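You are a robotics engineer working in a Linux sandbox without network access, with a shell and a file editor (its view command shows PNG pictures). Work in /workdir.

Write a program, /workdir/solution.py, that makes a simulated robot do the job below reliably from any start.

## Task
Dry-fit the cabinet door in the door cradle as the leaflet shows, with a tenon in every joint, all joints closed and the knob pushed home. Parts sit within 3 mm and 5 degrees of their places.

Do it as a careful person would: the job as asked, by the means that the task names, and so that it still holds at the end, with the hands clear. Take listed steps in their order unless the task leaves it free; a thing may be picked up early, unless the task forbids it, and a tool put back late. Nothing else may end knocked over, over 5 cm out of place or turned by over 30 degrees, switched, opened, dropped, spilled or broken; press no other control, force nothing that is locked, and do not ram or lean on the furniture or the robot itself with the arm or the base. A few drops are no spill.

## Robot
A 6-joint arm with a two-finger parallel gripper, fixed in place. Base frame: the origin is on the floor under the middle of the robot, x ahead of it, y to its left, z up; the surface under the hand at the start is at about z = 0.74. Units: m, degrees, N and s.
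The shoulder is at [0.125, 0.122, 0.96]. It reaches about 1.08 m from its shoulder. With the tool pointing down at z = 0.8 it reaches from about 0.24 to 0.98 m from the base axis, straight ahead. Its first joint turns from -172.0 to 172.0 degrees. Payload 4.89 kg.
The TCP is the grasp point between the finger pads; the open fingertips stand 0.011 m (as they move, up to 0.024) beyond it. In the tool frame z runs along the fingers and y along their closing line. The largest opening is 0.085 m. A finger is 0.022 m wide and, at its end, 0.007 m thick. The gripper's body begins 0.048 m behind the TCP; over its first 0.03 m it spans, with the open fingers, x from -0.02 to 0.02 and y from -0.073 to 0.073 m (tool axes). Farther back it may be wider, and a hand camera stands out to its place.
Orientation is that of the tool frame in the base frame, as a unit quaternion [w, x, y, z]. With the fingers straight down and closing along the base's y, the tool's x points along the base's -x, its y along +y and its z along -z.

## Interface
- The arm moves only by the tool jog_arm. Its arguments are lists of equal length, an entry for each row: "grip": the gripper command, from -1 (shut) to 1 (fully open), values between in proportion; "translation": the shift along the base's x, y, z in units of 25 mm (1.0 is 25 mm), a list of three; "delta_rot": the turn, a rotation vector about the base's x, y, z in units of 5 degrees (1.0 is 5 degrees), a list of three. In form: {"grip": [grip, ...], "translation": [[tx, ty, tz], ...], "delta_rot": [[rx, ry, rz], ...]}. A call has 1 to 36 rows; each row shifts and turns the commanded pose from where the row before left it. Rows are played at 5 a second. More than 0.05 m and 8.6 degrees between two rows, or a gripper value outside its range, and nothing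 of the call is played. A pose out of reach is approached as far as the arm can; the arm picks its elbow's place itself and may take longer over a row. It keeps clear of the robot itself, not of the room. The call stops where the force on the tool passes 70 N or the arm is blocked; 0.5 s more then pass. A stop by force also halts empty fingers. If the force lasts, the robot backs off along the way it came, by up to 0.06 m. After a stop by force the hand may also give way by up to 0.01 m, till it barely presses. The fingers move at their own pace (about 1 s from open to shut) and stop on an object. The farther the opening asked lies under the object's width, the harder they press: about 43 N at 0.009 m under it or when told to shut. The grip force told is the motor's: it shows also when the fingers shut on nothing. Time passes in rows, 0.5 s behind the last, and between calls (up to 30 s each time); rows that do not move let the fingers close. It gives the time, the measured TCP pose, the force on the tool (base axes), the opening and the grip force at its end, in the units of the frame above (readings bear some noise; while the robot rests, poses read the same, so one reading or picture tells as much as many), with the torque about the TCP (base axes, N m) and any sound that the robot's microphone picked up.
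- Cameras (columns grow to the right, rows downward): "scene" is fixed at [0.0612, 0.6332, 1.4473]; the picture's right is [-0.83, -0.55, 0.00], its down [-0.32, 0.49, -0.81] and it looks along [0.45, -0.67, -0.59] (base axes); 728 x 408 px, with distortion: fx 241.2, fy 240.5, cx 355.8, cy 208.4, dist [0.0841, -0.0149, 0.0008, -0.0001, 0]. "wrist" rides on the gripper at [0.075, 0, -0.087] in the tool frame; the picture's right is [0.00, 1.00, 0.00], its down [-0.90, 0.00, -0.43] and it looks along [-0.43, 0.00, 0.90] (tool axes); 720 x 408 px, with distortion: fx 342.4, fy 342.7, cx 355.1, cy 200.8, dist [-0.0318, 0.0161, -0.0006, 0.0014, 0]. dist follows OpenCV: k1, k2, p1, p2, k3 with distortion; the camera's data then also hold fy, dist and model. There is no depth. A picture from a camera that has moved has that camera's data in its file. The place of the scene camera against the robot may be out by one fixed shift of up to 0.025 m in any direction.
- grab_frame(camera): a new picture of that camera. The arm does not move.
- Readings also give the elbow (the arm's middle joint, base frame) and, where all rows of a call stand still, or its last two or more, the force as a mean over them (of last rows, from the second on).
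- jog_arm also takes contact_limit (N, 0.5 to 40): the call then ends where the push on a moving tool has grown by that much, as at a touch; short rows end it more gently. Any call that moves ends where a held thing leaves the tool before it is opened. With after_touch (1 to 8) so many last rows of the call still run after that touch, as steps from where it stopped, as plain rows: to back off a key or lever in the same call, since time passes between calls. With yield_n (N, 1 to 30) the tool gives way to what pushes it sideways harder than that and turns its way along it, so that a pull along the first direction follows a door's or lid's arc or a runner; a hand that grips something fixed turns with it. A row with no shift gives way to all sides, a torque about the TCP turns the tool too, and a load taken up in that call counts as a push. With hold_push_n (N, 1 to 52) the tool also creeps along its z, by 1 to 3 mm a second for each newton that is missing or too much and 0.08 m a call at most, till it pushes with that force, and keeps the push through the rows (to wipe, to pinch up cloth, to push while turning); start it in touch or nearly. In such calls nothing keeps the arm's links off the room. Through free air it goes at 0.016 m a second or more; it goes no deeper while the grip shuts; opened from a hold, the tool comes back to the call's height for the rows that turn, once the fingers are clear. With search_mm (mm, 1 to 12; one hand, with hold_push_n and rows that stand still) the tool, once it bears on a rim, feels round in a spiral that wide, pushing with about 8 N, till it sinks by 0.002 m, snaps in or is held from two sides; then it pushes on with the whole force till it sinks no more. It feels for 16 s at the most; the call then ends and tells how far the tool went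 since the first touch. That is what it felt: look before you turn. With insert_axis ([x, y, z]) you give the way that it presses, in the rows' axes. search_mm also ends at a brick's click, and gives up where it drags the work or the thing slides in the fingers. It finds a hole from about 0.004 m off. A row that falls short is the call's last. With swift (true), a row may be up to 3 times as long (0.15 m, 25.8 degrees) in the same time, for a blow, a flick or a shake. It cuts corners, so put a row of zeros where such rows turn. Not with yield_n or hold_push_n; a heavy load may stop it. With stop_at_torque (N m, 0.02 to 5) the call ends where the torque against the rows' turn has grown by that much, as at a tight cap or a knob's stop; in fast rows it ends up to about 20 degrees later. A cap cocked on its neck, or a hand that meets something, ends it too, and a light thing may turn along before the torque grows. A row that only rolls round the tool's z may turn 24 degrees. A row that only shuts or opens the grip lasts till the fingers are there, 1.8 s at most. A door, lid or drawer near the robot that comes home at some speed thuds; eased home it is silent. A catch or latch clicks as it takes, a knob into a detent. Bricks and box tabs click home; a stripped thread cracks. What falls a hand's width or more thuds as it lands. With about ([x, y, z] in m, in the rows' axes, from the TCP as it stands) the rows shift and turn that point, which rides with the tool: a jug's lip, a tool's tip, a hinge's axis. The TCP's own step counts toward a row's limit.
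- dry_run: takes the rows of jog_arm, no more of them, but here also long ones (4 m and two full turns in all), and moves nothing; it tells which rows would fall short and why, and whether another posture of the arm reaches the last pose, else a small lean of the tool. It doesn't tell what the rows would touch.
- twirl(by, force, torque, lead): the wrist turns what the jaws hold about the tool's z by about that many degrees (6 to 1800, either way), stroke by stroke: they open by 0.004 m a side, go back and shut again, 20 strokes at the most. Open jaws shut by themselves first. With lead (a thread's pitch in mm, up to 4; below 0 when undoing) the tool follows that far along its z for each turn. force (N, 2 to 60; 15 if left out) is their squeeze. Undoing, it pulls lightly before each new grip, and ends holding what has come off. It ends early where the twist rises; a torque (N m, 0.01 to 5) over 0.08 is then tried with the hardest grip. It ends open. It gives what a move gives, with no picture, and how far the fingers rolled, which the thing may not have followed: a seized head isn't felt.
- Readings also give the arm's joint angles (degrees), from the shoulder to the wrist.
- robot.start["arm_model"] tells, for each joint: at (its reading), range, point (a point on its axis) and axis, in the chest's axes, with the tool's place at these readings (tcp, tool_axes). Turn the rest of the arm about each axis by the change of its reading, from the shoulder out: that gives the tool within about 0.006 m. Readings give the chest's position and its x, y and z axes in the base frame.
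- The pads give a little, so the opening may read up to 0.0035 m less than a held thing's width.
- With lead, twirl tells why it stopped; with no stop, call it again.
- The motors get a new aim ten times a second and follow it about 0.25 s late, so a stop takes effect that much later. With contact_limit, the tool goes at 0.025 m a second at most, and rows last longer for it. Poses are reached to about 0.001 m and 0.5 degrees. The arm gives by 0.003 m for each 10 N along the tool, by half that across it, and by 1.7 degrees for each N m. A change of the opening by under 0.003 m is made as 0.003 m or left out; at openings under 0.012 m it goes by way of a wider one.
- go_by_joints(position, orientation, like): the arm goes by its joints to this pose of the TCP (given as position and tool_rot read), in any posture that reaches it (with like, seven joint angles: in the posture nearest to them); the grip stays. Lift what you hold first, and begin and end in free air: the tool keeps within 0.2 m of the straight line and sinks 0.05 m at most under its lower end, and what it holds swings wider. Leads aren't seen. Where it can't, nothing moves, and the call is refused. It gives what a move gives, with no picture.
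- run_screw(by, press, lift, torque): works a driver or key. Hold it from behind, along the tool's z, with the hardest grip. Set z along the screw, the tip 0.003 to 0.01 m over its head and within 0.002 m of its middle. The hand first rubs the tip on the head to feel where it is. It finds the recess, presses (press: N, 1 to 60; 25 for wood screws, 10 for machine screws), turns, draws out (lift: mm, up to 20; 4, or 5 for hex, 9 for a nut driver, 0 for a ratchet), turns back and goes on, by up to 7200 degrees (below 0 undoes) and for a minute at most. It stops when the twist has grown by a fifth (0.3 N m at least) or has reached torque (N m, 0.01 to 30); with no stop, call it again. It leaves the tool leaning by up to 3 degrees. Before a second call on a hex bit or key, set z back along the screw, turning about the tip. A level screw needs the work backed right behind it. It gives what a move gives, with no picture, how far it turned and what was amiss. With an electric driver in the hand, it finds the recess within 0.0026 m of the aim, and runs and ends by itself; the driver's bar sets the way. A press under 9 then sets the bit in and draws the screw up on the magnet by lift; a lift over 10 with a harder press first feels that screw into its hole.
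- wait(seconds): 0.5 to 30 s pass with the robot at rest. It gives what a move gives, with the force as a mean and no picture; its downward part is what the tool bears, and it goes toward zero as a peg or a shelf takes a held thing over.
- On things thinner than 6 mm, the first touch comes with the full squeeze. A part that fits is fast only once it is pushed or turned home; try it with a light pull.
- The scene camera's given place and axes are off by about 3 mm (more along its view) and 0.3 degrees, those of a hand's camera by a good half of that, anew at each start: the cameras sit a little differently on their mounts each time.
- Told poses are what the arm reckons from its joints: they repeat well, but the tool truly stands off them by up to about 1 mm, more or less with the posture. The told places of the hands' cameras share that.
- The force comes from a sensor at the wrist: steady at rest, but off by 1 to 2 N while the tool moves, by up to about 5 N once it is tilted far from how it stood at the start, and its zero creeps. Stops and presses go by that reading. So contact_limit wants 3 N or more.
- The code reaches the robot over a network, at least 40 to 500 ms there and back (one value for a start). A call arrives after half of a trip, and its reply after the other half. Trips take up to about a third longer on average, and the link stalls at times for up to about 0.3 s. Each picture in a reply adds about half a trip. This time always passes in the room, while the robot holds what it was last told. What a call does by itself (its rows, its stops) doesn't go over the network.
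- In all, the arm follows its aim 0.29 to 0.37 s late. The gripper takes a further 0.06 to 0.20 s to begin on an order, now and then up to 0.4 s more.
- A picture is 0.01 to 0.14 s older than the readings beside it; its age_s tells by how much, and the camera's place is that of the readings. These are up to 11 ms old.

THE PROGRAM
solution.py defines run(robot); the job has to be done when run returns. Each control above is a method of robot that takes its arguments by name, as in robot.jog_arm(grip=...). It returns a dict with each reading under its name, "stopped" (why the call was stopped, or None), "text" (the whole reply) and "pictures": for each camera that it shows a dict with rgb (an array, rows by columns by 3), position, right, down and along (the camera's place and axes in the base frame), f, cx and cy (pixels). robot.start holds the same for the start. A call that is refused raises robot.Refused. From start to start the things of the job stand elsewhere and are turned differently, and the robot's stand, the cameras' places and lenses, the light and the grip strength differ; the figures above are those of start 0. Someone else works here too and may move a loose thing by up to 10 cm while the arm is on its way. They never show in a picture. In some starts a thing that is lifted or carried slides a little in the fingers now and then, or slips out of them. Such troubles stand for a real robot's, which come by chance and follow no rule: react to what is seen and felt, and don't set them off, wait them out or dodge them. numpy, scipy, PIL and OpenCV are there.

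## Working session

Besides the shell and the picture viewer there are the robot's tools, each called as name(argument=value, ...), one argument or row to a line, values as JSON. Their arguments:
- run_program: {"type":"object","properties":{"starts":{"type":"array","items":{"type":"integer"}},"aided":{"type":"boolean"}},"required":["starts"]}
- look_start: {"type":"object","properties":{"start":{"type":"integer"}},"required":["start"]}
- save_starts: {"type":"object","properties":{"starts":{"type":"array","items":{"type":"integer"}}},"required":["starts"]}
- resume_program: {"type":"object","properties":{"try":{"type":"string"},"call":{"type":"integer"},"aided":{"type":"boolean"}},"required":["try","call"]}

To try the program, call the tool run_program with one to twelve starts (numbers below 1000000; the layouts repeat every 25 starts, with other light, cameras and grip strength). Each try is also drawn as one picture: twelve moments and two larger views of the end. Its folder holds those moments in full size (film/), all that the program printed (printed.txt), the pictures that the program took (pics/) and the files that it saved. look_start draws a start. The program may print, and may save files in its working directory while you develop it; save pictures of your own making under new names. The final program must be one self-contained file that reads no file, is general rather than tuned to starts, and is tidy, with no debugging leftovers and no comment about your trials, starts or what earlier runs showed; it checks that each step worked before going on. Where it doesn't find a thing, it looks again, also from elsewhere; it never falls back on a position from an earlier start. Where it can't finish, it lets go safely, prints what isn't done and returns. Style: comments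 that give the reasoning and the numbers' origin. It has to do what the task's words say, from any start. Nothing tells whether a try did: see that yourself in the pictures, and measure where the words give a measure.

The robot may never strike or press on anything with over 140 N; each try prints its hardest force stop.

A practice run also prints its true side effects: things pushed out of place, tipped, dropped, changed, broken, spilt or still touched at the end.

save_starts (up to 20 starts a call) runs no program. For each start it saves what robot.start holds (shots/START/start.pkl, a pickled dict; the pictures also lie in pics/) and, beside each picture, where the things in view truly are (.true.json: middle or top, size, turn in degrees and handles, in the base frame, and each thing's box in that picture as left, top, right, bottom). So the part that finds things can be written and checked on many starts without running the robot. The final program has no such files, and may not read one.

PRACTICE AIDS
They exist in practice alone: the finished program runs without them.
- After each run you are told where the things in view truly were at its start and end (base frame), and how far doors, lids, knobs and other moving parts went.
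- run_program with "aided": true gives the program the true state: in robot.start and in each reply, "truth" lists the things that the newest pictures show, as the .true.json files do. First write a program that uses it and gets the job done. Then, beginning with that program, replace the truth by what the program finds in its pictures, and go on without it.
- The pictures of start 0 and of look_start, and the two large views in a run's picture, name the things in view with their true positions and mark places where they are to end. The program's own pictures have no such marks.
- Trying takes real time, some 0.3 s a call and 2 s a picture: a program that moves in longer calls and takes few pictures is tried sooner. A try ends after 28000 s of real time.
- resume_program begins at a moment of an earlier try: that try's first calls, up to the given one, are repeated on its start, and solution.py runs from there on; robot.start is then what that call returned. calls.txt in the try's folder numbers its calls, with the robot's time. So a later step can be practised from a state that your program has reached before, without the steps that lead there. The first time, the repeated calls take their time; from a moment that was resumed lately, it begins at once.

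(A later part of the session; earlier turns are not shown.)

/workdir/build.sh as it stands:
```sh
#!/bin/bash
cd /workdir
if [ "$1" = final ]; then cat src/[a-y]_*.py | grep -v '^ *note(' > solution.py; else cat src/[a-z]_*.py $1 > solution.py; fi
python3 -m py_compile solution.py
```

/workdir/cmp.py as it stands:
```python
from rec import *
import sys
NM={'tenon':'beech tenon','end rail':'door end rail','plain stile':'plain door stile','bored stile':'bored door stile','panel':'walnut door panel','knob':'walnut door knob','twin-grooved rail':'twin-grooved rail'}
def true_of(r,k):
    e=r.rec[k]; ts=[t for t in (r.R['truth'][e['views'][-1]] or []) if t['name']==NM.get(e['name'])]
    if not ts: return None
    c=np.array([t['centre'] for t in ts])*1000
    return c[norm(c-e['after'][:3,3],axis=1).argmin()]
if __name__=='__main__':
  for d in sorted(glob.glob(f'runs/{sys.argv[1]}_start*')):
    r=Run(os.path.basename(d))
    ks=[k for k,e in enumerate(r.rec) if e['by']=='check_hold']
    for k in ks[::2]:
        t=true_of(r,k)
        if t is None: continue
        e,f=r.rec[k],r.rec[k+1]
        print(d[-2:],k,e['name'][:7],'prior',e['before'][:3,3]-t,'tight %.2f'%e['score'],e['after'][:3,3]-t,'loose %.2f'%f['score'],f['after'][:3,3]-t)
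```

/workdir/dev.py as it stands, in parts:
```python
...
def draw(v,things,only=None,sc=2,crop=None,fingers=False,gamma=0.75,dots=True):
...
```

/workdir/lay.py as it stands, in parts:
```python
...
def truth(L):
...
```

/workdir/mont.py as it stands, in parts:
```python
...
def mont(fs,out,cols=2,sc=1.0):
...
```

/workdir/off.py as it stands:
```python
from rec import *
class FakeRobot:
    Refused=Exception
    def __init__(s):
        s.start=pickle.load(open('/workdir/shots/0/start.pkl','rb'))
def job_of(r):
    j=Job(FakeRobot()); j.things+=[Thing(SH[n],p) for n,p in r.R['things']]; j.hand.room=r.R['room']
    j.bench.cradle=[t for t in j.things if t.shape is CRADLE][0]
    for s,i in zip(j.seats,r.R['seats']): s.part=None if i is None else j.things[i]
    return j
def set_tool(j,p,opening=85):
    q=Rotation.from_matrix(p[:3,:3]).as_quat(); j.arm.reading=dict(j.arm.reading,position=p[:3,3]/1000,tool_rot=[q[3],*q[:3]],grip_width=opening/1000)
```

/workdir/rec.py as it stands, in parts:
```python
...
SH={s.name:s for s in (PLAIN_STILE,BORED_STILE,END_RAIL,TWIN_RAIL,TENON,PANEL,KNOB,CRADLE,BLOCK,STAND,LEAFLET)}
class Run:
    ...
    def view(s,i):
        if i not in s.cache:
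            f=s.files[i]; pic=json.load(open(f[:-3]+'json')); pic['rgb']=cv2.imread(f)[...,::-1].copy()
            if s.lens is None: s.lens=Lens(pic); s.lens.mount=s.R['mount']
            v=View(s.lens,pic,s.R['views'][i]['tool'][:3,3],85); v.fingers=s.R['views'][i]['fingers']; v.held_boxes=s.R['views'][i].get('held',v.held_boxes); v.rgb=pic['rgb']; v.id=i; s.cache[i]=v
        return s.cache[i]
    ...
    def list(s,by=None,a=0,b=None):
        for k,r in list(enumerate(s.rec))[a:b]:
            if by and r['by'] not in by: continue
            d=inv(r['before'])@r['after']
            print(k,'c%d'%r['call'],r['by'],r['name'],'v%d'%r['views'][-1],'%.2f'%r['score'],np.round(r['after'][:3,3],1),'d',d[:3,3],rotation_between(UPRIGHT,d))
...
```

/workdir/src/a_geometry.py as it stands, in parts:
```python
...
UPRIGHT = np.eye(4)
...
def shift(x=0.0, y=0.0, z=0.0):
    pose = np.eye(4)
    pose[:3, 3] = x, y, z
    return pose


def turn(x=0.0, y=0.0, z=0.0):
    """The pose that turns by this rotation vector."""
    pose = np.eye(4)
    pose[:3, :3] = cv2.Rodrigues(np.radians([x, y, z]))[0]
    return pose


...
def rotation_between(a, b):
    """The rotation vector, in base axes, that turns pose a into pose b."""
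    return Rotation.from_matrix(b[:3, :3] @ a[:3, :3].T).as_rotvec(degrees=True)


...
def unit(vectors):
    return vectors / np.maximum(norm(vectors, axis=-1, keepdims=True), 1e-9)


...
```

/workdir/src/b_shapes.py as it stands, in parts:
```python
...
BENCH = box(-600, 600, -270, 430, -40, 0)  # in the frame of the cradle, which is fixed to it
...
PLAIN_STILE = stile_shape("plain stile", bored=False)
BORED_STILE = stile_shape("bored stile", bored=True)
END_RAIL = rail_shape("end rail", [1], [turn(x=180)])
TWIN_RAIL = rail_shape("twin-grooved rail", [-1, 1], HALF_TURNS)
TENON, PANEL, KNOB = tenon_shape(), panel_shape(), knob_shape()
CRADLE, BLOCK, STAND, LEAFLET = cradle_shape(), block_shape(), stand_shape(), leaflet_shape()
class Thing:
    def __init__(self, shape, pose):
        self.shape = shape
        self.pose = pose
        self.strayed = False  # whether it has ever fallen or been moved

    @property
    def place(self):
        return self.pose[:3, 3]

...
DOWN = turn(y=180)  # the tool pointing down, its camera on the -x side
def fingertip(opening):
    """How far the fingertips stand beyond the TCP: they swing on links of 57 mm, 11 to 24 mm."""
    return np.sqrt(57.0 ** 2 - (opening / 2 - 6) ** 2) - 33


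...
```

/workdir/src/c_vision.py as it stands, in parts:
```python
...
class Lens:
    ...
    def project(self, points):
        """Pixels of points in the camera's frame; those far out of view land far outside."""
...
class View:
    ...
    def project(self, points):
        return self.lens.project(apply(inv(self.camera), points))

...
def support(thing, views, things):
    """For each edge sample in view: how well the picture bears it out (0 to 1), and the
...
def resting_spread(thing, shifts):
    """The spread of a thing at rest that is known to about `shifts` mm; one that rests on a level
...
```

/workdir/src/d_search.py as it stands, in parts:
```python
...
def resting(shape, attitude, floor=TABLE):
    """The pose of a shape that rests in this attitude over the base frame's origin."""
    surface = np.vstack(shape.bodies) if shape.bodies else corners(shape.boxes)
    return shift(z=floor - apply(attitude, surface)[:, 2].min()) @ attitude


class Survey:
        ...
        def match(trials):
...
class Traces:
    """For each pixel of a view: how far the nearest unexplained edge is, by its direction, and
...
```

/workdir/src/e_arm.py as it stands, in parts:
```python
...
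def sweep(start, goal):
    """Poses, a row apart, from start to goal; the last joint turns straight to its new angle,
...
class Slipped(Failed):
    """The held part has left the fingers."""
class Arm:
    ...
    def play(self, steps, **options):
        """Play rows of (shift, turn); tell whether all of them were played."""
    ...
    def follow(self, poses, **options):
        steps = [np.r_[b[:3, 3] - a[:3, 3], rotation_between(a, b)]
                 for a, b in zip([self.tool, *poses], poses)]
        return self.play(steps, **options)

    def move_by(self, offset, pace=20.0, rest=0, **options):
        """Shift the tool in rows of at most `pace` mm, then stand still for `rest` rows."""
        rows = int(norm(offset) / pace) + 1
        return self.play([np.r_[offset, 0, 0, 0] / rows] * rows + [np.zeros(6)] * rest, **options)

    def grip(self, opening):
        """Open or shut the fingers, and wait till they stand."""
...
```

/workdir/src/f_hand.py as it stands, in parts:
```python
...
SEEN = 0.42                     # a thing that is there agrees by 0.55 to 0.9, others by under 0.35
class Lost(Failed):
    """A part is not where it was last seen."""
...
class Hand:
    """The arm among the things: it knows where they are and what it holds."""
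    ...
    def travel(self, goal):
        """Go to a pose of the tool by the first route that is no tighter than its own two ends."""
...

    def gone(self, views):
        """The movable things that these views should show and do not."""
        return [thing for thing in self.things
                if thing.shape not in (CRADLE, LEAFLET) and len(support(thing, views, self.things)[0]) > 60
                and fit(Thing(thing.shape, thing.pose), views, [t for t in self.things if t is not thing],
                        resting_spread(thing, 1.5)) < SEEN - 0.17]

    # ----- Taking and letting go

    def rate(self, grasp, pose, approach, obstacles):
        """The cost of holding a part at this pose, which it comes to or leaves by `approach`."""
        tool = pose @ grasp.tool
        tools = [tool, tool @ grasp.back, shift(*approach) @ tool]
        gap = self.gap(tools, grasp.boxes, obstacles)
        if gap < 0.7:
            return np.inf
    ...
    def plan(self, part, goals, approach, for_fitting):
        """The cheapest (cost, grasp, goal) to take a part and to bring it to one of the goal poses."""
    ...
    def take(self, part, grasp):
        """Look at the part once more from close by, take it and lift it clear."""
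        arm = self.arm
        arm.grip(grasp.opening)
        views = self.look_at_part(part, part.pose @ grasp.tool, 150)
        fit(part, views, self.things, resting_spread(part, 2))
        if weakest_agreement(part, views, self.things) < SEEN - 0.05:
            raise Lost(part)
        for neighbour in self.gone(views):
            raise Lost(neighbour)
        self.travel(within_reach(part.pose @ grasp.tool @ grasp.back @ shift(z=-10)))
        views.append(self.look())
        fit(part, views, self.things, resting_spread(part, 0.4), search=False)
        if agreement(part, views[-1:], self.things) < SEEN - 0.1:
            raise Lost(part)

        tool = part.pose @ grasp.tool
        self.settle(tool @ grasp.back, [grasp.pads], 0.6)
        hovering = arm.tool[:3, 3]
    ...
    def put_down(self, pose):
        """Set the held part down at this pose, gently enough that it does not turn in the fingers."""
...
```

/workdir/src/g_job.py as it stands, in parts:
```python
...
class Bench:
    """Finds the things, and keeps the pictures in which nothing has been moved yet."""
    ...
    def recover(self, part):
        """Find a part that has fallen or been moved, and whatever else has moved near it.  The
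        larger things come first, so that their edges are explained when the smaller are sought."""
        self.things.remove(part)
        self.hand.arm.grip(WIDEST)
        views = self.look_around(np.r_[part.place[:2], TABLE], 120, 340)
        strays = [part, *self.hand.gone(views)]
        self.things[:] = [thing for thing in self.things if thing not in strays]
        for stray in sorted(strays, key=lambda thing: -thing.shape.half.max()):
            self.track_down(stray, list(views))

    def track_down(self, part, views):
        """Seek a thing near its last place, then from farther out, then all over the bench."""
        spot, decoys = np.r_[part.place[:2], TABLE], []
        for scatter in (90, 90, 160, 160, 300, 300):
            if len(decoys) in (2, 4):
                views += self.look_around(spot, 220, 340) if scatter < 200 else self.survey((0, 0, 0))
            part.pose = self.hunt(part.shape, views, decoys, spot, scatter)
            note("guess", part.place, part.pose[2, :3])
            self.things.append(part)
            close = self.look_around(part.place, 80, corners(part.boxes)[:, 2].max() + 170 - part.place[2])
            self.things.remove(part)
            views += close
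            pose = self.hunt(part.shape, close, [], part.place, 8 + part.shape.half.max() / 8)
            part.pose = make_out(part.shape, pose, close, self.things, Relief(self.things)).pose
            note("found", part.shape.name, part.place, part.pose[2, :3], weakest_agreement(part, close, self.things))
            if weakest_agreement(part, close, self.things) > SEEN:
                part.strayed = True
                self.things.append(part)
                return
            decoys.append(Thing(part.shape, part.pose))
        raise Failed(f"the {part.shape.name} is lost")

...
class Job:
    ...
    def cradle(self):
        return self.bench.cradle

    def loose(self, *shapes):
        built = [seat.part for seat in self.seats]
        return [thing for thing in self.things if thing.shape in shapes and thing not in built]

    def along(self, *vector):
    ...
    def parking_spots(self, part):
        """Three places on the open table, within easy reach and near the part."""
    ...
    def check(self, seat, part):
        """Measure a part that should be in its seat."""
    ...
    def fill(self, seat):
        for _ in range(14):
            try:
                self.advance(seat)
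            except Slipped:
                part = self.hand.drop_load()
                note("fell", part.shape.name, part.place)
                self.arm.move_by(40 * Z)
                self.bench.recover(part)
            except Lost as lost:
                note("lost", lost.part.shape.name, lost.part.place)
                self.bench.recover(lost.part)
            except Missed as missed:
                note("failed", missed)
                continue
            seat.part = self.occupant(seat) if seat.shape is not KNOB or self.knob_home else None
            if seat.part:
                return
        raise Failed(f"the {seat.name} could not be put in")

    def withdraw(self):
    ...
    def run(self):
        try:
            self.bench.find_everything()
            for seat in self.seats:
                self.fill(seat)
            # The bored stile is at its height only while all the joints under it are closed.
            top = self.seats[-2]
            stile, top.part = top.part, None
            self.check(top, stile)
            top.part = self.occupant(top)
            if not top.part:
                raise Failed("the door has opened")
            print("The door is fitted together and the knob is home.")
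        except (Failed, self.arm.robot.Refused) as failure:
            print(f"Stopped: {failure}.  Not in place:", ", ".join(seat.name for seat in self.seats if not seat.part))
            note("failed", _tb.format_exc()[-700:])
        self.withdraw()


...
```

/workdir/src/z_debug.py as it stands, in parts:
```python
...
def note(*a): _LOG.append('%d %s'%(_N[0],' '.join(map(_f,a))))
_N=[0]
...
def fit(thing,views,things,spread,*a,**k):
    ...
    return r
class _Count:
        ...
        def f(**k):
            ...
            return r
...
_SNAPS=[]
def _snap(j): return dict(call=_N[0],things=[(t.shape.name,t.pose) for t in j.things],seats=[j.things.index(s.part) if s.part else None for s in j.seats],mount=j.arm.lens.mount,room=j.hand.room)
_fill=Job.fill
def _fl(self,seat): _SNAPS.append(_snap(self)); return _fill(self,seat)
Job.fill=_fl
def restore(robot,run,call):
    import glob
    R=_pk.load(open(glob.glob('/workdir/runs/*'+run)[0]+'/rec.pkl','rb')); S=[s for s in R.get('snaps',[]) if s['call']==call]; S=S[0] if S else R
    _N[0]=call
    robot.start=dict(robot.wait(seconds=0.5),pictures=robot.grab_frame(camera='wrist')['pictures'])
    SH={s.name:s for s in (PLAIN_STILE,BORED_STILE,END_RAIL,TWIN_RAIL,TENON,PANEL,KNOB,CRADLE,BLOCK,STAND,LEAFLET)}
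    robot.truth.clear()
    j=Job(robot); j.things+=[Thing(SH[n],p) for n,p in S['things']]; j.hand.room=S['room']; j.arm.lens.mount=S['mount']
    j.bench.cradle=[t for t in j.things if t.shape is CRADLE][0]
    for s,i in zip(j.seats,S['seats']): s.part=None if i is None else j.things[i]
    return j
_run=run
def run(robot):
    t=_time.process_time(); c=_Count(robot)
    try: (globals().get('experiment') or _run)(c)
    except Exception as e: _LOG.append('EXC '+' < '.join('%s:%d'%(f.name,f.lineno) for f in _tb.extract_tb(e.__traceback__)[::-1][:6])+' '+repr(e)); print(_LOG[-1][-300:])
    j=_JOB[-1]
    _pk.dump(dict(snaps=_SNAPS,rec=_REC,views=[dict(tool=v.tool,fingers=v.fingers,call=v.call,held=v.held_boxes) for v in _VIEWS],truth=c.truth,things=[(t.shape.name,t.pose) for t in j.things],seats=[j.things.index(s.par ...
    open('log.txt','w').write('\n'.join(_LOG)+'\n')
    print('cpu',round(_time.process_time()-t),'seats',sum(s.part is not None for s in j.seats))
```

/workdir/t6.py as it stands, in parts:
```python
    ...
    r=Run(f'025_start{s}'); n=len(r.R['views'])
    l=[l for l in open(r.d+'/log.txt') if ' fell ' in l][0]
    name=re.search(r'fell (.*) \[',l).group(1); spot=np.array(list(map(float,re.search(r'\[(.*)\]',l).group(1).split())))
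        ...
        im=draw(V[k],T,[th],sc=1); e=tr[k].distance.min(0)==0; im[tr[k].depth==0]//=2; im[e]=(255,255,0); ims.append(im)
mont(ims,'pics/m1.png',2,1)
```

```bash
cd /workdir; python3 - <<'E'
p='src/b_shapes.py'; s=open(p).read()
s=s.replace('''        self.strayed = False  # whether it has ever fallen or been moved
''','''        self.fixed = shape in (CRADLE, LEAFLET)  # and so is a part, once it is in the door
        self.strayed = False                     # whether it has ever fallen or been moved
''')
open(p,'w').write(s)
p='src/f_hand.py'; s=open(p).read()
a=s.index("    def gone(self, views):"); b=s.index("    # ----- Taking and letting go")
s=s[:a]+'''    def is_gone(self, thing, views):
        """Whether these views should show a movable thing and do not."""
        others, trial = [t for t in self.things if t is not thing], Thing(thing.shape, thing.pose)
        return (not thing.fixed and len(support(trial, views, others)[0]) > 60
                and fit(trial, views, others, resting_spread(trial, 1.5)) < SEEN - 0.1)

'''+s[b:]
s=s.replace('''        for neighbour in self.gone(views):
            raise Lost(neighbour)
''','''        for neighbour in self.things:
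            if self.is_gone(neighbour, views):
                raise Lost(neighbour)
''')
open(p,'w').write(s)
p='src/g_job.py'; s=open(p).read()
s=s.replace('''        strays = [part, *self.hand.gone(views)]
''','''        strays = [part] + [thing for thing in self.things if self.hand.is_gone(thing, views)]
''')
s=s.replace('''            self.track_down(stray, list(views))
''','''            if stray is part or self.hand.is_gone(stray, views):
                self.track_down(stray, list(views))
            self.things.append(stray)
''')
s=s.replace('''                part.strayed = True
                self.things.append(part)
''','''                part.strayed = True
''')
s=s.replace('''        built = [seat.part for seat in self.seats]
        return [thing for thing in self.things if thing.shape in shapes and thing not in built]
''','''        return [thing for thing in self.things if thing.shape in shapes and not thing.fixed]
''')
s=s.replace('''            if seat.part:
                return
''','''            if seat.part:
                seat.part.fixed = True
                return
''')
s=s.replace('''            stile, top.part = top.part, None
            self.check(top, stile)
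''','''            top.part.fixed = False
            self.check(top, top.part)
''')
open(p,'w').write(s)
p='src/z_debug.py'; s=open(p).read()
s=s.replace("s.part=None if i is None else j.things[i]\n    return j","s.part=None if i is None else j.things[i]\n    for s in j.seats:\n        if s.part: s.part.fixed=True\n    return j")
s=s.replace("_run=run\n",'''_HUNTS=[]; _bh=Bench.hunt
def _hu(self,shape,views,decoys,spot,scatter):
    p=_bh(self,shape,views,decoys,spot,scatter)
    _HUNTS.append(dict(name=shape.name,views=[v.id for v in views],decoys=[d.pose for d in decoys],spot=spot.copy(),scatter=scatter,things=[(t.shape.name,t.pose) for t in self.things],result=p,call=_N[0])); return p
Bench.hunt=_hu
# injected drops: INJECT(job,seat) gives the share of the first carry at which the fingers open, or None
_ARMED=[None]; _tr=Hand.travel
def _travel(self,goal):
    if not(self.held and _ARMED[0] is not None): return _tr(self,goal)
    share,_ARMED[0]=_ARMED[0],None; legs=[]; arm=self.arm
    arm.follow=lambda leg: legs.append(leg) or True
    _tr(self,goal); del arm.follow
    path=sum(legs,[]); k=max(1,int(share*len(path))); arm.follow(path[:k])
    arm.holding=None; arm.asked=arm.opening+14; arm.follow((path[k:]+[path[-1]]*3)[:3]); arm.grip(0); note('TEXT injected',share)
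    raise Slipped('injected')
Hand.travel=_travel
_fl0=Job.fill
def _fl1(self,seat):
    _ARMED[0]=globals().get('INJECT',lambda j,s:None)(self,seat); return _fl0(self,seat)
Job.fill=_fl1
_run=run
''')
s=s.replace("dict(snaps=_SNAPS,","dict(hunts=_HUNTS,snaps=_SNAPS,")
open(p,'w').write(s)
p='off.py'; s=open(p).read()
s=s.replace("j.things[i]\n    return j","j.things[i]\n    for s in j.seats:\n        if s.part: s.part.fixed=True\n    return j")
open(p,'w').write(s)
E
cat > inj.py <<'E'
_R=[]
def INJECT(job,seat):
    if not _R: _R.append(np.random.default_rng(int(abs(job.cradle.place[1])*1000)))
    u,share=_R[0].random(2)
    p={TENON:0.5,PANEL:0,END_RAIL:0.5,TWIN_RAIL:0.5,PLAIN_STILE:0.0,BORED_STILE:0.0,KNOB:1}[seat.shape]
    return share if u<p else None
E
./build.sh inj.py
```

```text
(no output)
```

run_program(
  starts=[57,60,55],
  aided=true,
)

```text
start 57: the program ran to its end; ended at 2625 s after 1559 calls; force stops 0; side effects: pd knob on the floor; picture: runs/026_start57/film.png
truly, at the start (base frame, m): plain door stile middle [0.539, -0.04, 0.762], turned -101.0 degrees; bored door stile middle [0.45, -0.214, 0.762], turned -97.0 degrees; door end rail middle [0.44, 0.17, 0.795], turned -128.0 degrees; beech tenon middle [0.59, -0.414, 0.772], turned -54.0 degrees; beech tenon middle [0.672, -0.433, 0.772], turned -54.0 degrees; twin-grooved rail middle [0.524, 0.363, 0.795], turned -92.0 degrees; beech tenon middle [0.628, -0.466, 0.772], turned -54.0 degrees; beech tenon middle [0.679, -0.349, 0.772], turned -54.0 degrees; door end rail middle [0.726, 0.104, 0.795], turned 137.0 degrees; beech tenon middle [0.635, -0.382, 0.772], turned -54.0 degrees; beech tenon middle [0.717, -0.401, 0.772], turned -54.0 degrees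; walnut door panel middle [0.735, 0.246, 0.81], turned -94.0 degrees; walnut door panel middle [0.795, 0.242, 0.81], turned -94.0 degrees; walnut door knob middle [0.651, -0.071, 0.772], turned 33.0 degrees; tenon block middle [0.629, -0.425, 0.752], turned -54.0 degrees
truly, at the end (base frame, m): plain door stile middle [0.66, -0.101, 0.774], turned -90.0 degrees; bored door stile middle [0.66, -0.102, 0.93], turned -90.0 degrees; door end rail middle [0.66, 0.025, 0.852], turned -90.0 degrees; twin-grooved rail middle [0.659, -0.101, 0.852], turned -90.0 degrees; door end rail middle [0.66, -0.228, 0.852], turned 90.0 degrees; walnut door panel middle [0.66, -0.038, 0.851], turned -90.0 degrees; walnut door panel middle [0.66, -0.164, 0.851], turned -90.0 degrees
Stopped: row 15 steps farther than a row can; nothing moved.  Not in place: knob
cpu 425 seats 13

start 60: the program ran to its end; ended at 769 s after 510 calls; force stops 0; side effects: none; picture: runs/026_start60/film.png
truly, at the start (base frame, m): plain door stile middle [0.627, -0.124, 0.762], turned -92.0 degrees; bored door stile middle [0.519, -0.108, 0.762], turned 91.0 degrees; door end rail middle [0.573, -0.062, 0.795], turned -73.0 degrees; beech tenon middle [0.662, -0.387, 0.772], turned -88.0 degrees; beech tenon middle [0.72, -0.448, 0.772], turned -88.0 degrees; twin-grooved rail middle [0.978, 0.089, 0.795], turned 22.0 degrees; beech tenon middle [0.665, -0.45, 0.772], turned -88.0 degrees; beech tenon middle [0.772, -0.382, 0.772], turned -88.0 degrees; door end rail middle [0.875, 0.001, 0.795], turned 27.0 degrees; beech tenon middle [0.717, -0.384, 0.772], turned -88.0 degrees; beech tenon middle [0.774, -0.446, 0.772], turned -88.0 degrees; walnut door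 panel middle [0.768, 0.177, 0.81], turned -94.0 degrees; walnut door panel middle [0.828, 0.173, 0.81], turned -94.0 degrees; walnut door knob middle [0.688, -0.191, 0.76], turned -64.0 degrees; rail stand middle [0.708, 0.181, 0.752], turned -94.0 degrees
truly, at the end (base frame, m): plain door stile middle [0.759, -0.099, 0.774], turned -90.0 degrees; bored door stile middle [0.519, -0.108, 0.762], turned 91.0 degrees; door end rail middle [0.573, -0.062, 0.795], turned -73.0 degrees; beech tenon middle [0.759, 0.028, 0.796], turned -90.0 degrees; beech tenon middle [0.72, -0.448, 0.772], turned -88.0 degrees; twin-grooved rail middle [0.978, 0.089, 0.795], turned 22.0 degrees; beech tenon middle [0.719, -0.183, 0.756], turned -57.0 degrees; beech tenon middle [0.772, -0.382, 0.772], turned -88.0 degrees; door end rail middle [0.875, 0.001, 0.795], turned 27.0 degrees; beech tenon middle [0.759, -0.099, 0.796], turned -90.0 degrees; beech tenon middle [0.774, -0.446, 0.772], turned -88.0 degrees; walnut door panel middle [0.768, 0.177, 0.81], turned -94.0 degrees; walnut door panel middle [0.828, 0.173, 0.81], turned -94.0 degrees; walnut door knob middle [0.688, -0.191, 0.76], turned -64.0 degrees
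Stopped: the tenon cannot be reached.  Not in place: last lower tenon, first rail, middle rail, last rail, first panel, last panel, first upper tenon, middle upper tenon, last upper tenon, bored stile, knob
cpu 66 seats 3

start 55: the program ran to its end; ended at 1495 s after 954 calls; force stops 0; side effects: none; picture: runs/026_start55/film.png
truly, at the start (base frame, m): plain door stile middle [0.73, -0.156, 0.762], turned -84.0 degrees; bored door stile middle [0.653, -0.15, 0.762], turned -95.0 degrees; door end rail middle [0.655, 0.043, 0.795], turned 129.0 degrees; beech tenon middle [0.858, -0.342, 0.772], turned -83.0 degrees; beech tenon middle [0.921, -0.398, 0.772], turned -83.0 degrees; twin-grooved rail middle [0.947, 0.062, 0.795], turned -83.0 degrees; beech tenon middle [0.867, -0.405, 0.772], turned -83.0 degrees; beech tenon middle [0.968, -0.328, 0.772], turned -83.0 degrees; door end rail middle [0.761, 0.111, 0.795], turned 25.0 degrees; beech tenon middle [0.913, -0.335, 0.772], turned -83.0 degrees; beech tenon middle [0.976, -0.391, 0.772], turned -83.0 degrees; walnut door panel middle [0.895, 0.175, 0.81], turned -99.0 degrees; walnut door panel middle [0.954, 0.165, 0.81], turned -99.0 degrees; walnut door knob middle [0.662, -0.374, 0.76], turned 123.0 degrees
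truly, at the end (base frame, m): plain door stile middle [0.859, -0.1, 0.774], turned -90.0 degrees; bored door stile middle [0.653, -0.15, 0.762], turned -95.0 degrees; door end rail middle [0.655, 0.043, 0.795], turned 129.0 degrees; beech tenon middle [0.921, -0.398, 0.772], turned -83.0 degrees; twin-grooved rail middle [0.947, 0.062, 0.795], turned -83.0 degrees; beech tenon middle [0.867, -0.405, 0.772], turned -83.0 degrees; beech tenon middle [0.968, -0.328, 0.772], turned -83.0 degrees; door end rail middle [0.761, 0.111, 0.795], turned 25.0 degrees; beech tenon middle [0.913, -0.335, 0.772], turned -83.0 degrees; beech tenon middle [0.976, -0.391, 0.772], turned -83.0 degrees; walnut door panel middle [0.895, 0.175, 0.81], turned -99.0 degrees; walnut door panel middle [0.954, 0.165, 0.81], turned -99.0 degrees; walnut door knob middle [0.662, -0.374, 0.76], turned 123.0 degrees
Stopped: the first lower tenon could not be put in.  Not in place: first lower tenon, middle lower tenon, last lower tenon, first rail, middle rail, last rail, first panel, last panel, first upper tenon, middle upper tenon, last upper tenon, bored stile, knob
cpu 207 seats 1
```

```bash
cd /workdir; cat > logs.py <<'E'
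import sys,glob,re
# compact per-seat summary of logs: python3 logs.py RUNPREFIX [starts]
def nums(l): return [float(x) for x in re.findall(r'-?\d+\.\d+',l)]
for d in sorted(glob.glob(f'/workdir/runs/{sys.argv[1]}_start*'),key=lambda d:int(d.split('start')[1])):
    st=d.split('start')[1]
    if sys.argv[2:] and st not in sys.argv[2:]: continue
    out=[];cur=None
    for l in open(d+'/log.txt'):
        w=l.split()
        if len(w)<2: continue
        if w[0]=='EXC': out.append('EXC '+l[4:].strip()[:90]+'..'+l.strip()[-90:]); continue
        if not w[0].isdigit(): continue
        k=w[1]; v=nums(l)
        if k=='plan': out.append('|'+''.join(x[0] for x in re.match(r'\d+ plan ([a-z ]+?) (inf|\d)',l).group(1).split())+('!' if 'inf' in w else ''))
        elif k=='hold': out.append('h' if max(map(abs,v[2:5]))<1.2 else 'H(%.0f,%.0f,%.0f)'%(v[2],v[4],v[6]))
        elif k=='down': out.append('d%.0f'%float(w[2]))
        elif k=='peg': out.append('p')
        elif k=='grip' and abs(v[0]-v[1])>2.5: out.append('G(%.0f/%.0f)'%(v[0],v[1]))
        elif k=='STOP': out.append('SLIP@'+w[0] if 'left the tool' in l else 'STOP@'+w[0])
        elif k=='found': out.append('<found %.0f,%.0f,%.0f up %.1f %.1f %.1f s%.2f @%s>'%(*v,w[0]))
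        elif k=='park': out.append('<park c%.0f up %.0f %.0f %.0f>'%(v[0],*v[4:7]))
        elif k in('lost','fell'): out.append('<%s@%s>'%(k,w[0]))
        elif k=='stock':
            if w[2]!='[]': out.append(l.strip())
        elif k=='pinch': out.append('pinch%.1f'%v[0])
        elif k in('drag','failed'): out.append('<'+' '.join(w[1:])[:70]+'@'+w[0]+'>')
    print(st,' '.join(out).replace('h h','hh').replace('h d','hd').replace(' |','|').replace('p p','pp').replace('p p','pp'))
E
python3 logs.py 026
```

```text
55 |ps hd1|flt <fell@207> <found 818,-97,765 up -0.9 -0.4 -0.1 s0.50 @245>|flt! <park c9 up 0 0 -1> G(0/8) <lost@263> <found 819,-93,761 up 0.9 -0.4 -0.1 s0.49 @302>|flt! <park c11 up 0 0 -1> G(0/8) <lost@321> <found 819,-113,762 up 0.9 0.4 0.0 s0.47 @360>|flt! <park c11 up 0 0 1> G(0/8) <lost@377> <found 819,-94,763 up 0.9 0.4 0.1 s0.53 @416>|flt! <park c11 up 0 0 1> <lost@425> <found 819,-100,762 up -0.9 -0.4 -0.0 s0.49 @463>|flt! <park c12 up 0 0 -1> G(28/8) <lost@481> <found 818,-97,765 up 0.9 0.4 -0.1 s0.54 @519>|flt! <park c9 up 0 0 -1> <lost@530> <found 819,-96,763 up -0.9 0.4 0.1 s0.53 @568>|flt! <park c10 up 0 0 1> G(0/8) <lost@586> <found 816,-97,768 up 0.9 -0.3 0.1 s0.52 @625>|flt <lost@643> <found 819,-93,761 up 0.9 0.4 0.0 s0.52 @682>|flt! <park c12 up 0 0 1> <lost@696> <found 818,-104,765 up 0.9 -0.4 -0.1 s0.50 @734>|flt! <park c10 up 0 0 -1> G(0/8) <lost@751> <found 819,-93,761 up -0.9 0.4 -0.1 s0.49 @790>|flt! <park c11 up 0 0 -1> G(28/8) <lost@809> <found 818,-96,764 up -0.9 -0.3 -0.2 s0.53 @848>|flt! <park c8 up 0 0 -1> <lost@859> <found 816,-92,772 up -0.1 0.3 0.9 s0.42 @897>|flt <lost@913> <found 818,-96,764 up 0.9 0.4 -0.2 s0.54 @952> <failed Traceback (most recent call last):@952>
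57 <park c1 up 0 0 1> h|ps hd1|flt <fell@234> <found 580,-199,745 up 0.0 1.0 0.0 s0.67 @275>|flt! <park c19 up 0 0 1> h|flt hd0|mlt hd0|llt hd0|fr <fell@499> <found 444,167,795 up 0.0 0.0 -1.0 s0.80 @531>|fr hd0|mr <fell@616> <found 480,217,795 up 0.0 -0.0 -1.0 s0.78 @648>|mr H(-2,17,-4) d0|lr hd-0|fp hd0|lp hd0|fut <fell@912> <found 579,-1,745 up -0.0 -1.0 0.0 s0.61 @951>|fut! <park c19 up 0 0 -1> h|fut hd1|mut hd1|lut <fell@1119> <found 702,-390,768 up -0.0 1.0 -0.0 s0.67 @1158>|lut! <park c15 up 0 0 -1> h|lut hd1|bs hd-1|k <fell@1371> <found 719,-393,766 up 0.1 -0.1 -1.0 s0.15 @1410> <found 372,-573,746 up 0.7 0.4 -0.6 s0.13 @1433> <found 362,72,744 up 0.4 0.8 0.5 s0.13 @1471> <found 366,7,743 up 0.8 0.4 0.4 s0.13 @1494> <found 627,-101,761 up 0.9 0.0 0.3 s0.37 @1556> <failed ng = self.robot.jog_arm(@1557>
60 |ps H(-2,16,-5) H(-2,5,0) hd1|flt <fell@246> <found 726,-111,772 up 0.0 0.0 1.0 s0.76 @284>|flt hd-0|mlt hd-0|llt <fell@417> <found 718,-95,762 up 0.9 0.4 0.1 s0.50 @456>|llt! <park c11 up 0 0 1> <lost@468> <found 719,-184,756 up -0.0 -1.0 0.0 s0.76 @508>|llt! <failed ~~~~^^^^^^^^^^^@508>
```

```bash
cd /workdir; cat > hv.py <<'E'
from cmp import *
def truth_near(r,h):
    ts=[t for i in h['views'] for t in (r.R['truth'][i] or []) if t['name']==NM.get(h['name'])]
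    T=[p[:3,3] for n,p in h['things'] if n==h['name']]
    ts=[t for t in ts if all(norm(np.array(t['centre'])*1000-p)>5 for p in T)]
    return ts[-1] if ts else None
if __name__=='__main__':
    ims=[]
    for a in sys.argv[1:]:
        name,ks=a.split(':'); r=Run(name)
        if not ks:
            for k,h in enumerate(r.R['hunts']):
                t=truth_near(r,h); print(k,h['call'],h['name'],h['scatter'],h['result'][:3,3],h['result'][2,:3],t and (np.array(t['centre'])*1000,t['tilt']))
            continue
        for k in map(int,ks.split(',')):
            h=r.R['hunts'][k]; T=[Thing(SH[n],p) for n,p in h['things']]; th=Thing(SH[h['name']],h['result']); cr=[t for t in T if t.shape is CRADLE][0]; t=truth_near(r,h)
            for i in h['views'][:5:2]:
                v=r.view(i); tr=Traces(v,T,cr.pose@BENCH); im=draw(v,T,[th],sc=1,dots=True); im[tr.distance.min(0)==0]=(255,255,0)
                if t: cv2.circle(im,tuple(v.project(np.array([t['centre']])*1000)[0].astype(int)),26,(255,0,255),1)
                cv2.putText(im,f'{name} {k} v{i}',(4,16),0,0.55,(0,255,255),1); ims.append(im)
    if ims: mont(ims,'pics/m1.png',3,0.9)
E
python3 hv.py 026_start55: | head -6; python3 hv.py 026_start60: 026_start57:;  python3 hv.py 026_start55:0,1 026_start60:2,5
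```

```text
0 224 tenon 90 [ 821.09 -112.3   762.  ] [-0.97  0.23  0.09] (array([ 895., -142.,  756.]), 90)
1 245 tenon 10.5 [818.26 -98.03 764.66] [-0.93 -0.36 -0.05] (array([ 895., -142.,  756.]), 90)
2 280 tenon 90 [819.83 -98.11 761.1 ] [ 0.94  0.33 -0.08] (array([ 895., -142.,  756.]), 90)
3 302 tenon 10.5 [819.39 -93.03 760.31] [ 0.93 -0.37 -0.05] (array([ 895., -142.,  756.]), 90)
4 338 tenon 90 [816.46 -91.77 771.73] [ 0.11  0.33 -0.94] (array([ 895., -142.,  756.]), 90)
5 360 tenon 10.5 [ 818.76 -113.15  763.31] [ 0.93  0.36 -0.01] (array([ 895., -142.,  756.]), 90)
0 263 tenon 90 [ 725.47 -111.71  770.37] [ 0.07  0.   -1.  ] (array([ 726., -111.,  772.]), 0)
1 284 tenon 10.5 [ 725.15 -110.62  770.34] [0.06 0.01 1.  ] (array([ 726., -111.,  772.]), 0)
2 434 tenon 90 [ 719.4  -109.05  763.  ] [-0.95  0.29 -0.11] (array([ 719., -183.,  756.]), 90)
3 456 tenon 10.5 [718.65 -93.92 761.58] [0.92 0.36 0.11] (array([ 719., -183.,  756.]), 90)
4 485 tenon 90 [ 717.34 -184.25  753.58] [-0.18 -0.98  0.04] (array([ 719., -183.,  756.]), 90)
5 508 tenon 10.5 [ 717.95 -183.29  755.91] [-0.11 -0.98  0.17] (array([ 719., -183.,  756.]), 90)
0 251 tenon 90 [ 579.93 -199.11  742.32] [-0.21 -0.98  0.01] (array([ 580., -199.,  744.]), 90)
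1 275 tenon 10.5 [ 580.28 -198.97  741.91] [-0.16  0.99 -0.01] (array([ 580., -199.,  744.]), 90)
2 516 end rail 90 [443.99 167.   795.1 ] [ 0. -0.  1.] (array([445., 167., 795.]), 0)
3 531 end rail 14.875 [443.77 167.12 794.31] [-0.   -0.01 -1.  ] (array([445., 167., 795.]), 0)
4 633 twin-grooved rail 90 [479.53 217.57 794.47] [-0. -0. -1.] (array([480., 217., 795.]), 0)
5 648 twin-grooved rail 14.875 [479.67 217.19 794.84] [ 0. -0. -1.] (array([480., 217., 795.]), 0)
6 929 tenon 90 [579.31  -2.2  741.67] [ 0.16  0.99 -0.01] (array([580.,  -2., 744.]), 90)
7 951 tenon 10.5 [579.75  -1.24 742.48] [ 0.13 -0.99 -0.  ] (array([580.,  -2., 744.]), 90)
8 1136 tenon 90 [ 701.9  -390.04  766.18] [0.23 0.97 0.03] (array([ 702., -391.,  768.]), 90)
9 1158 tenon 10.5 [ 702.88 -389.45  766.08] [-0.11  0.99 -0.07] (array([ 702., -391.,  768.]), 90)
10 1388 knob 90 [ 694.55 -394.66  769.91] [ 0.22 -0.95  0.23] (array([ 696., -968.,   20.]), 180)
11 1410 knob 10.5 [ 718.73 -395.58  767.05] [0.08 0.07 0.99] (array([ 696., -968.,   20.]), 180)
12 1410 knob 90 [ 370.17 -579.77  760.4 ] [0.36 0.93 0.04] (array([ 696., -968.,   20.]), 180)
13 1433 knob 10.5 [ 376.8  -570.06  746.2 ] [ 0.74 -0.51  0.43] (array([ 696., -968.,   20.]), 180)
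14 1449 knob 160 [311.67 105.74 757.36] [ 0.4   0.9  -0.17] (array([ 696., -968.,   20.]), 180)
15 1471 knob 10.5 [364.06  72.16 743.9 ] [0.37 0.78 0.51] (array([ 696., -968.,   20.]), 180)
16 1471 knob 160 [351.92 -23.77 759.78] [-0.68 -0.74 -0.  ] (array([ 696., -968.,   20.]), 180)
17 1494 knob 10.5 [366.23   7.48 743.7 ] [0.81 0.38 0.45] (array([ 696., -968.,   20.]), 180)
18 1533 knob 300 [626.94 -90.08 757.95] [-0.95 -0.09  0.3 ] (array([ 696., -968.,   20.]), 180)
19 1556 knob 10.5 [ 625.4  -103.15  761.94] [ 0.95 -0.02  0.31] (array([ 696., -968.,   20.]), 180)
20 1556 knob 300 [-179.67   16.77  739.98] [0.13 0.89 0.44] (array([ 696., -968.,   20.]), 180)
```

View /workdir/pics/m1.png

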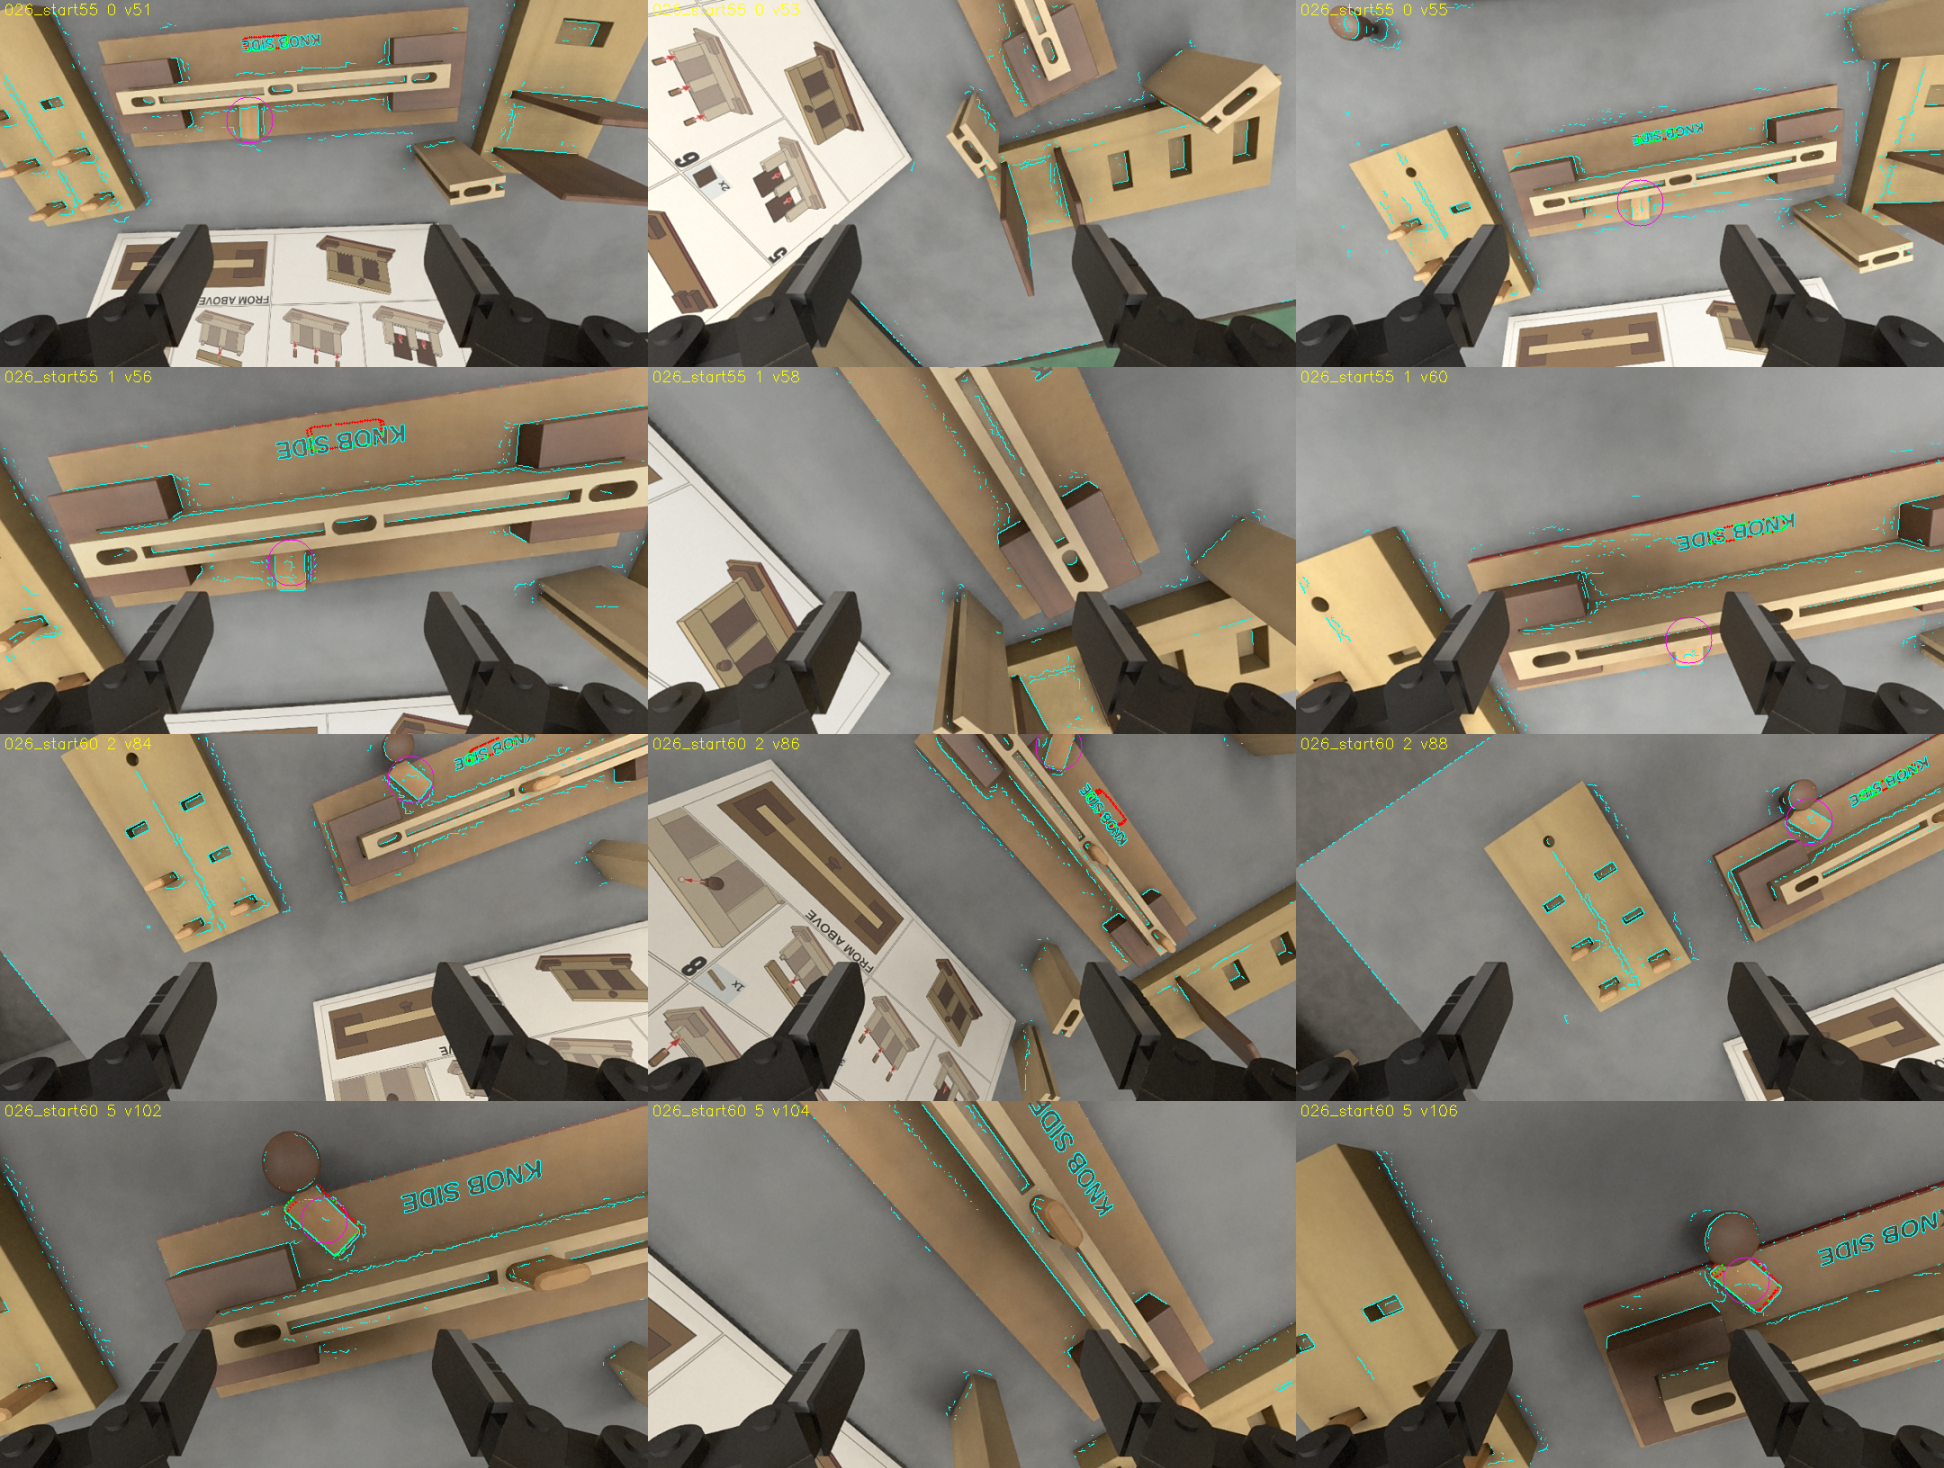

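```bash
cd /workdir; python3 - <<'E'
p='src/z_debug.py'; s=open(p).read()
s=s.replace("def _snap(j): return dict(call=_N[0],","def _snap(j): return dict(call=_N[0],strayed=[t.strayed for t in j.things],")
s=s.replace('''_fill=Job.fill
def _fl(self,seat): _SNAPS.append(_snap(self)); return _fill(self,seat)
Job.fill=_fl
''','''_adv=Job.advance
def _fl(self,seat): _SNAPS.append(_snap(self)); return _adv(self,seat)
Job.advance=_fl
''')
s=s.replace("    j.bench.cradle=[t","    for t,f in zip(j.things,S.get('strayed',[])): t.strayed=f\n    j.bench.cradle=[t")
open(p,'w').write(s)
E
cat > x.py <<'E'
def tru(robot,name,near):
    T=[t for t in robot.grab_frame(camera='scene')['truth'] if t['name']==name]; robot.truth.pop()
    t=min(T,key=lambda t:norm(np.array(t['centre'])*1000-near)); return np.array(t['centre'])*1000,t['yaw'],t['tilt']
def experiment(robot):
    j=restore(robot,'025_start26',508); h=j.hand; arm=j.arm
    part=j.loose(PANEL)[0]
    spot=j.parking_spots(part)[0]
    goals=[shift(*spot)@turn(z=a)@resting(PANEL,turn(x=25)) for a in range(0,360,30)]
    c,g,goal=h.plan(part,goals,40*Z,True); h.take(part,g); h.put_down(goal)
    arm.move_by(60*Z)
    j.bench.recover(part); print(part.place,part.pose[2,:3],tru(robot,'walnut door panel',part.place))
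    for opening,push in ((0,4),(0,10),(60,6)):
        arm.grip(opening); p,_,_=tru(robot,'walnut door panel',part.place)
        tool=shift(*p)@shift(z=3+fingertip(opening))@DOWN
        h.travel(shift(z=15)@tool); arm.move_by(-20*Z,pace=2,contact_limit=3); print('touch',arm.tool[:3,3]-tool[:3,3],arm.force)
        arm.play([np.zeros(6)]*8,hold_push_n=push); print('push',arm.tool[:3,3]-tool[:3,3],arm.force)
        for d in ((0,30,0),(-30,0,0)):
            arm.move_by(np.array(d,float),pace=3,hold_push_n=push); print(opening,push,d,arm.tool[:3,3]-tool[:3,3],arm.force,tru(robot,'walnut door panel',p)[0]-p,tru(robot,'walnut door panel',p)[1])
        arm.move_by(20*Z)
E
./build.sh x.py
```

```text
(no output)
```

resume_program(
  try="025_start26",
  call=508,
  aided=true,
)

```text
start 26: the program ran to its end; ended at 857 s after 107 calls; force stops 0; side effects: none; picture: runs/027_start26/film.png
truly, at the start (base frame, m): plain door stile middle [0.738, -0.229, 0.762], turned -90.0 degrees; bored door stile middle [0.46, -0.276, 0.762], turned -102.0 degrees; door end rail middle [0.657, 0.015, 0.795], turned -173.0 degrees; beech tenon middle [0.654, -0.509, 0.772], turned -116.0 degrees; beech tenon middle [0.676, -0.59, 0.772], turned -116.0 degrees; twin-grooved rail middle [0.555, -0.143, 0.795], turned -124.0 degrees; beech tenon middle [0.626, -0.566, 0.772], turned -116.0 degrees; beech tenon middle [0.753, -0.557, 0.772], turned -116.0 degrees; door end rail middle [0.795, -0.172, 0.795], turned -115.0 degrees; beech tenon middle [0.704, -0.533, 0.772], turned -116.0 degrees; beech tenon middle [0.725, -0.614, 0.772], turned -116.0 degrees; walnut door panel middle [0.684, 0.128, 0.81], turned -84.0 degrees; walnut door panel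 middle [0.744, 0.134, 0.81], turned -84.0 degrees; walnut door knob middle [0.567, -0.312, 0.76], turned 148.0 degrees; rail stand middle [0.625, 0.121, 0.752], turned -84.0 degrees
truly, at the end (base frame, m): plain door stile middle [0.66, -0.2, 0.774], turned -90.0 degrees; bored door stile middle [0.46, -0.276, 0.762], turned -102.0 degrees; door end rail middle [0.659, -0.327, 0.852], turned 90.0 degrees; beech tenon middle [0.676, -0.59, 0.772], turned -116.0 degrees; twin-grooved rail middle [0.66, -0.199, 0.852], turned -90.0 degrees; beech tenon middle [0.753, -0.557, 0.772], turned -116.0 degrees; door end rail middle [0.661, -0.072, 0.852], turned -90.0 degrees; beech tenon middle [0.725, -0.614, 0.772], turned -116.0 degrees; walnut door panel middle [0.567, 0.347, 0.743], turned -67.0 degrees; walnut door panel middle [0.744, 0.134, 0.81], turned -84.0 degrees; walnut door knob middle [0.567, -0.312, 0.76], turned 148.0 degrees; rail stand middle [0.625, 0.121, 0.752], turned -84.0 degrees; four-slot stand middle [0.61, 0.71, 0.752], turned -90.0 degrees
[653.22072857 305.0984378  743.24919554] [-2.70873827e-15  1.00000000e+00  1.70304078e-15] (array([653., 305., 743.]), -60.0, 90)
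touch [0.2        0.3        0.11666912] [ 0.2 -0.5  0.2]
push [0.2        0.3        0.01666912] [-0.87 -0.66  3.58]
0 4 (0, 30, 0) [-0.2        29.5         0.21666912] [ 0.6 -1.8  2.1] [ 0. 29.  0.] -60.0
0 4 (-30, 0, 0) [-29.5         29.7          0.11666912] [ 1.6 -0.7  1.7] [-29.  29.   0.] -60.0
touch [0.1        0.1        0.11666912] [ 0.4 -0.3  0.3]
push [0.2        0.1        0.01666912] [-1.88 -1.19  9.43]
0 10 (0, 30, 0) [ 0.9        28.5         0.11666912] [-1.  -5.9  8.7] [ 1. 10.  0.] -60.0
0 10 (-30, 0, 0) [-27.          30.1          0.21666912] [ 5.  -0.9 10.4] [-28.  11.   0.] -62.0
touch [0.         0.1        0.29893618] [ 0.1 -0.2  0.4]
push [0.         0.2        0.09893618] [-1.12 -0.04  5.31]
60 6 (0, 30, 0) [ 0.9        28.1        -0.30106382] [ 0.  -3.7  6.2] [1. 0. 0.] -63.0
60 6 (-30, 0, 0) [-28.5         30.          -0.10106382] [2.4 0.5 4.7] [-27.   2.   0.] -67.0
cpu 11 seats 7
```

```bash
cd /workdir; cat > x.py <<'E'
def tru(robot,name,near):
    T=[t for t in robot.grab_frame(camera='scene')['truth'] if t['name']==name]; robot.truth.pop()
    t=min(T,key=lambda t:norm(np.array(t['centre'])*1000-near)); return np.array(t['centre'])*1000,t['yaw'],t['tilt']
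def experiment(robot):
    j=restore(robot,'025_start26',508); h=j.hand; arm=j.arm
    j.things.remove(j.loose(PANEL)[0]); p=np.array([567,347,743.])
    arm.grip(0); ds=itertools.cycle([(30,0,0),(0,-30,0),(0,30,0),(-30,0,0)])
    for push,att in ((3,UPRIGHT),(6,UPRIGHT),(12,UPRIGHT),(6,turn(y=12)),(6,turn(x=8)@turn(y=12))):
        out=[]
        for k in range(4):
            d=np.array(next(ds),float); p,a,_=tru(robot,'walnut door panel',p)
            tool=shift(*p)@shift(z=3)@att@DOWN@shift(z=-fingertip(0))
            arm.follow(sweep(arm.tool,shift(z=12)@tool)); arm.move_by(-20*Z,pace=2,contact_limit=3)
            arm.play([np.zeros(6)]*8,hold_push_n=push)
            arm.move_by(d,pace=3,hold_push_n=push); f=arm.force; q,b,_=tru(robot,'walnut door panel',p)
            out.append('%.0f/%.0f(%.2f)'%((q-p)@unit(d),b-a,-f@unit(d)/f[2])); arm.move_by(12*Z)
        print(push,rotation_between(UPRIGHT,att).round(),*out)
E
./build.sh x.py
```

```text
(no output)
```

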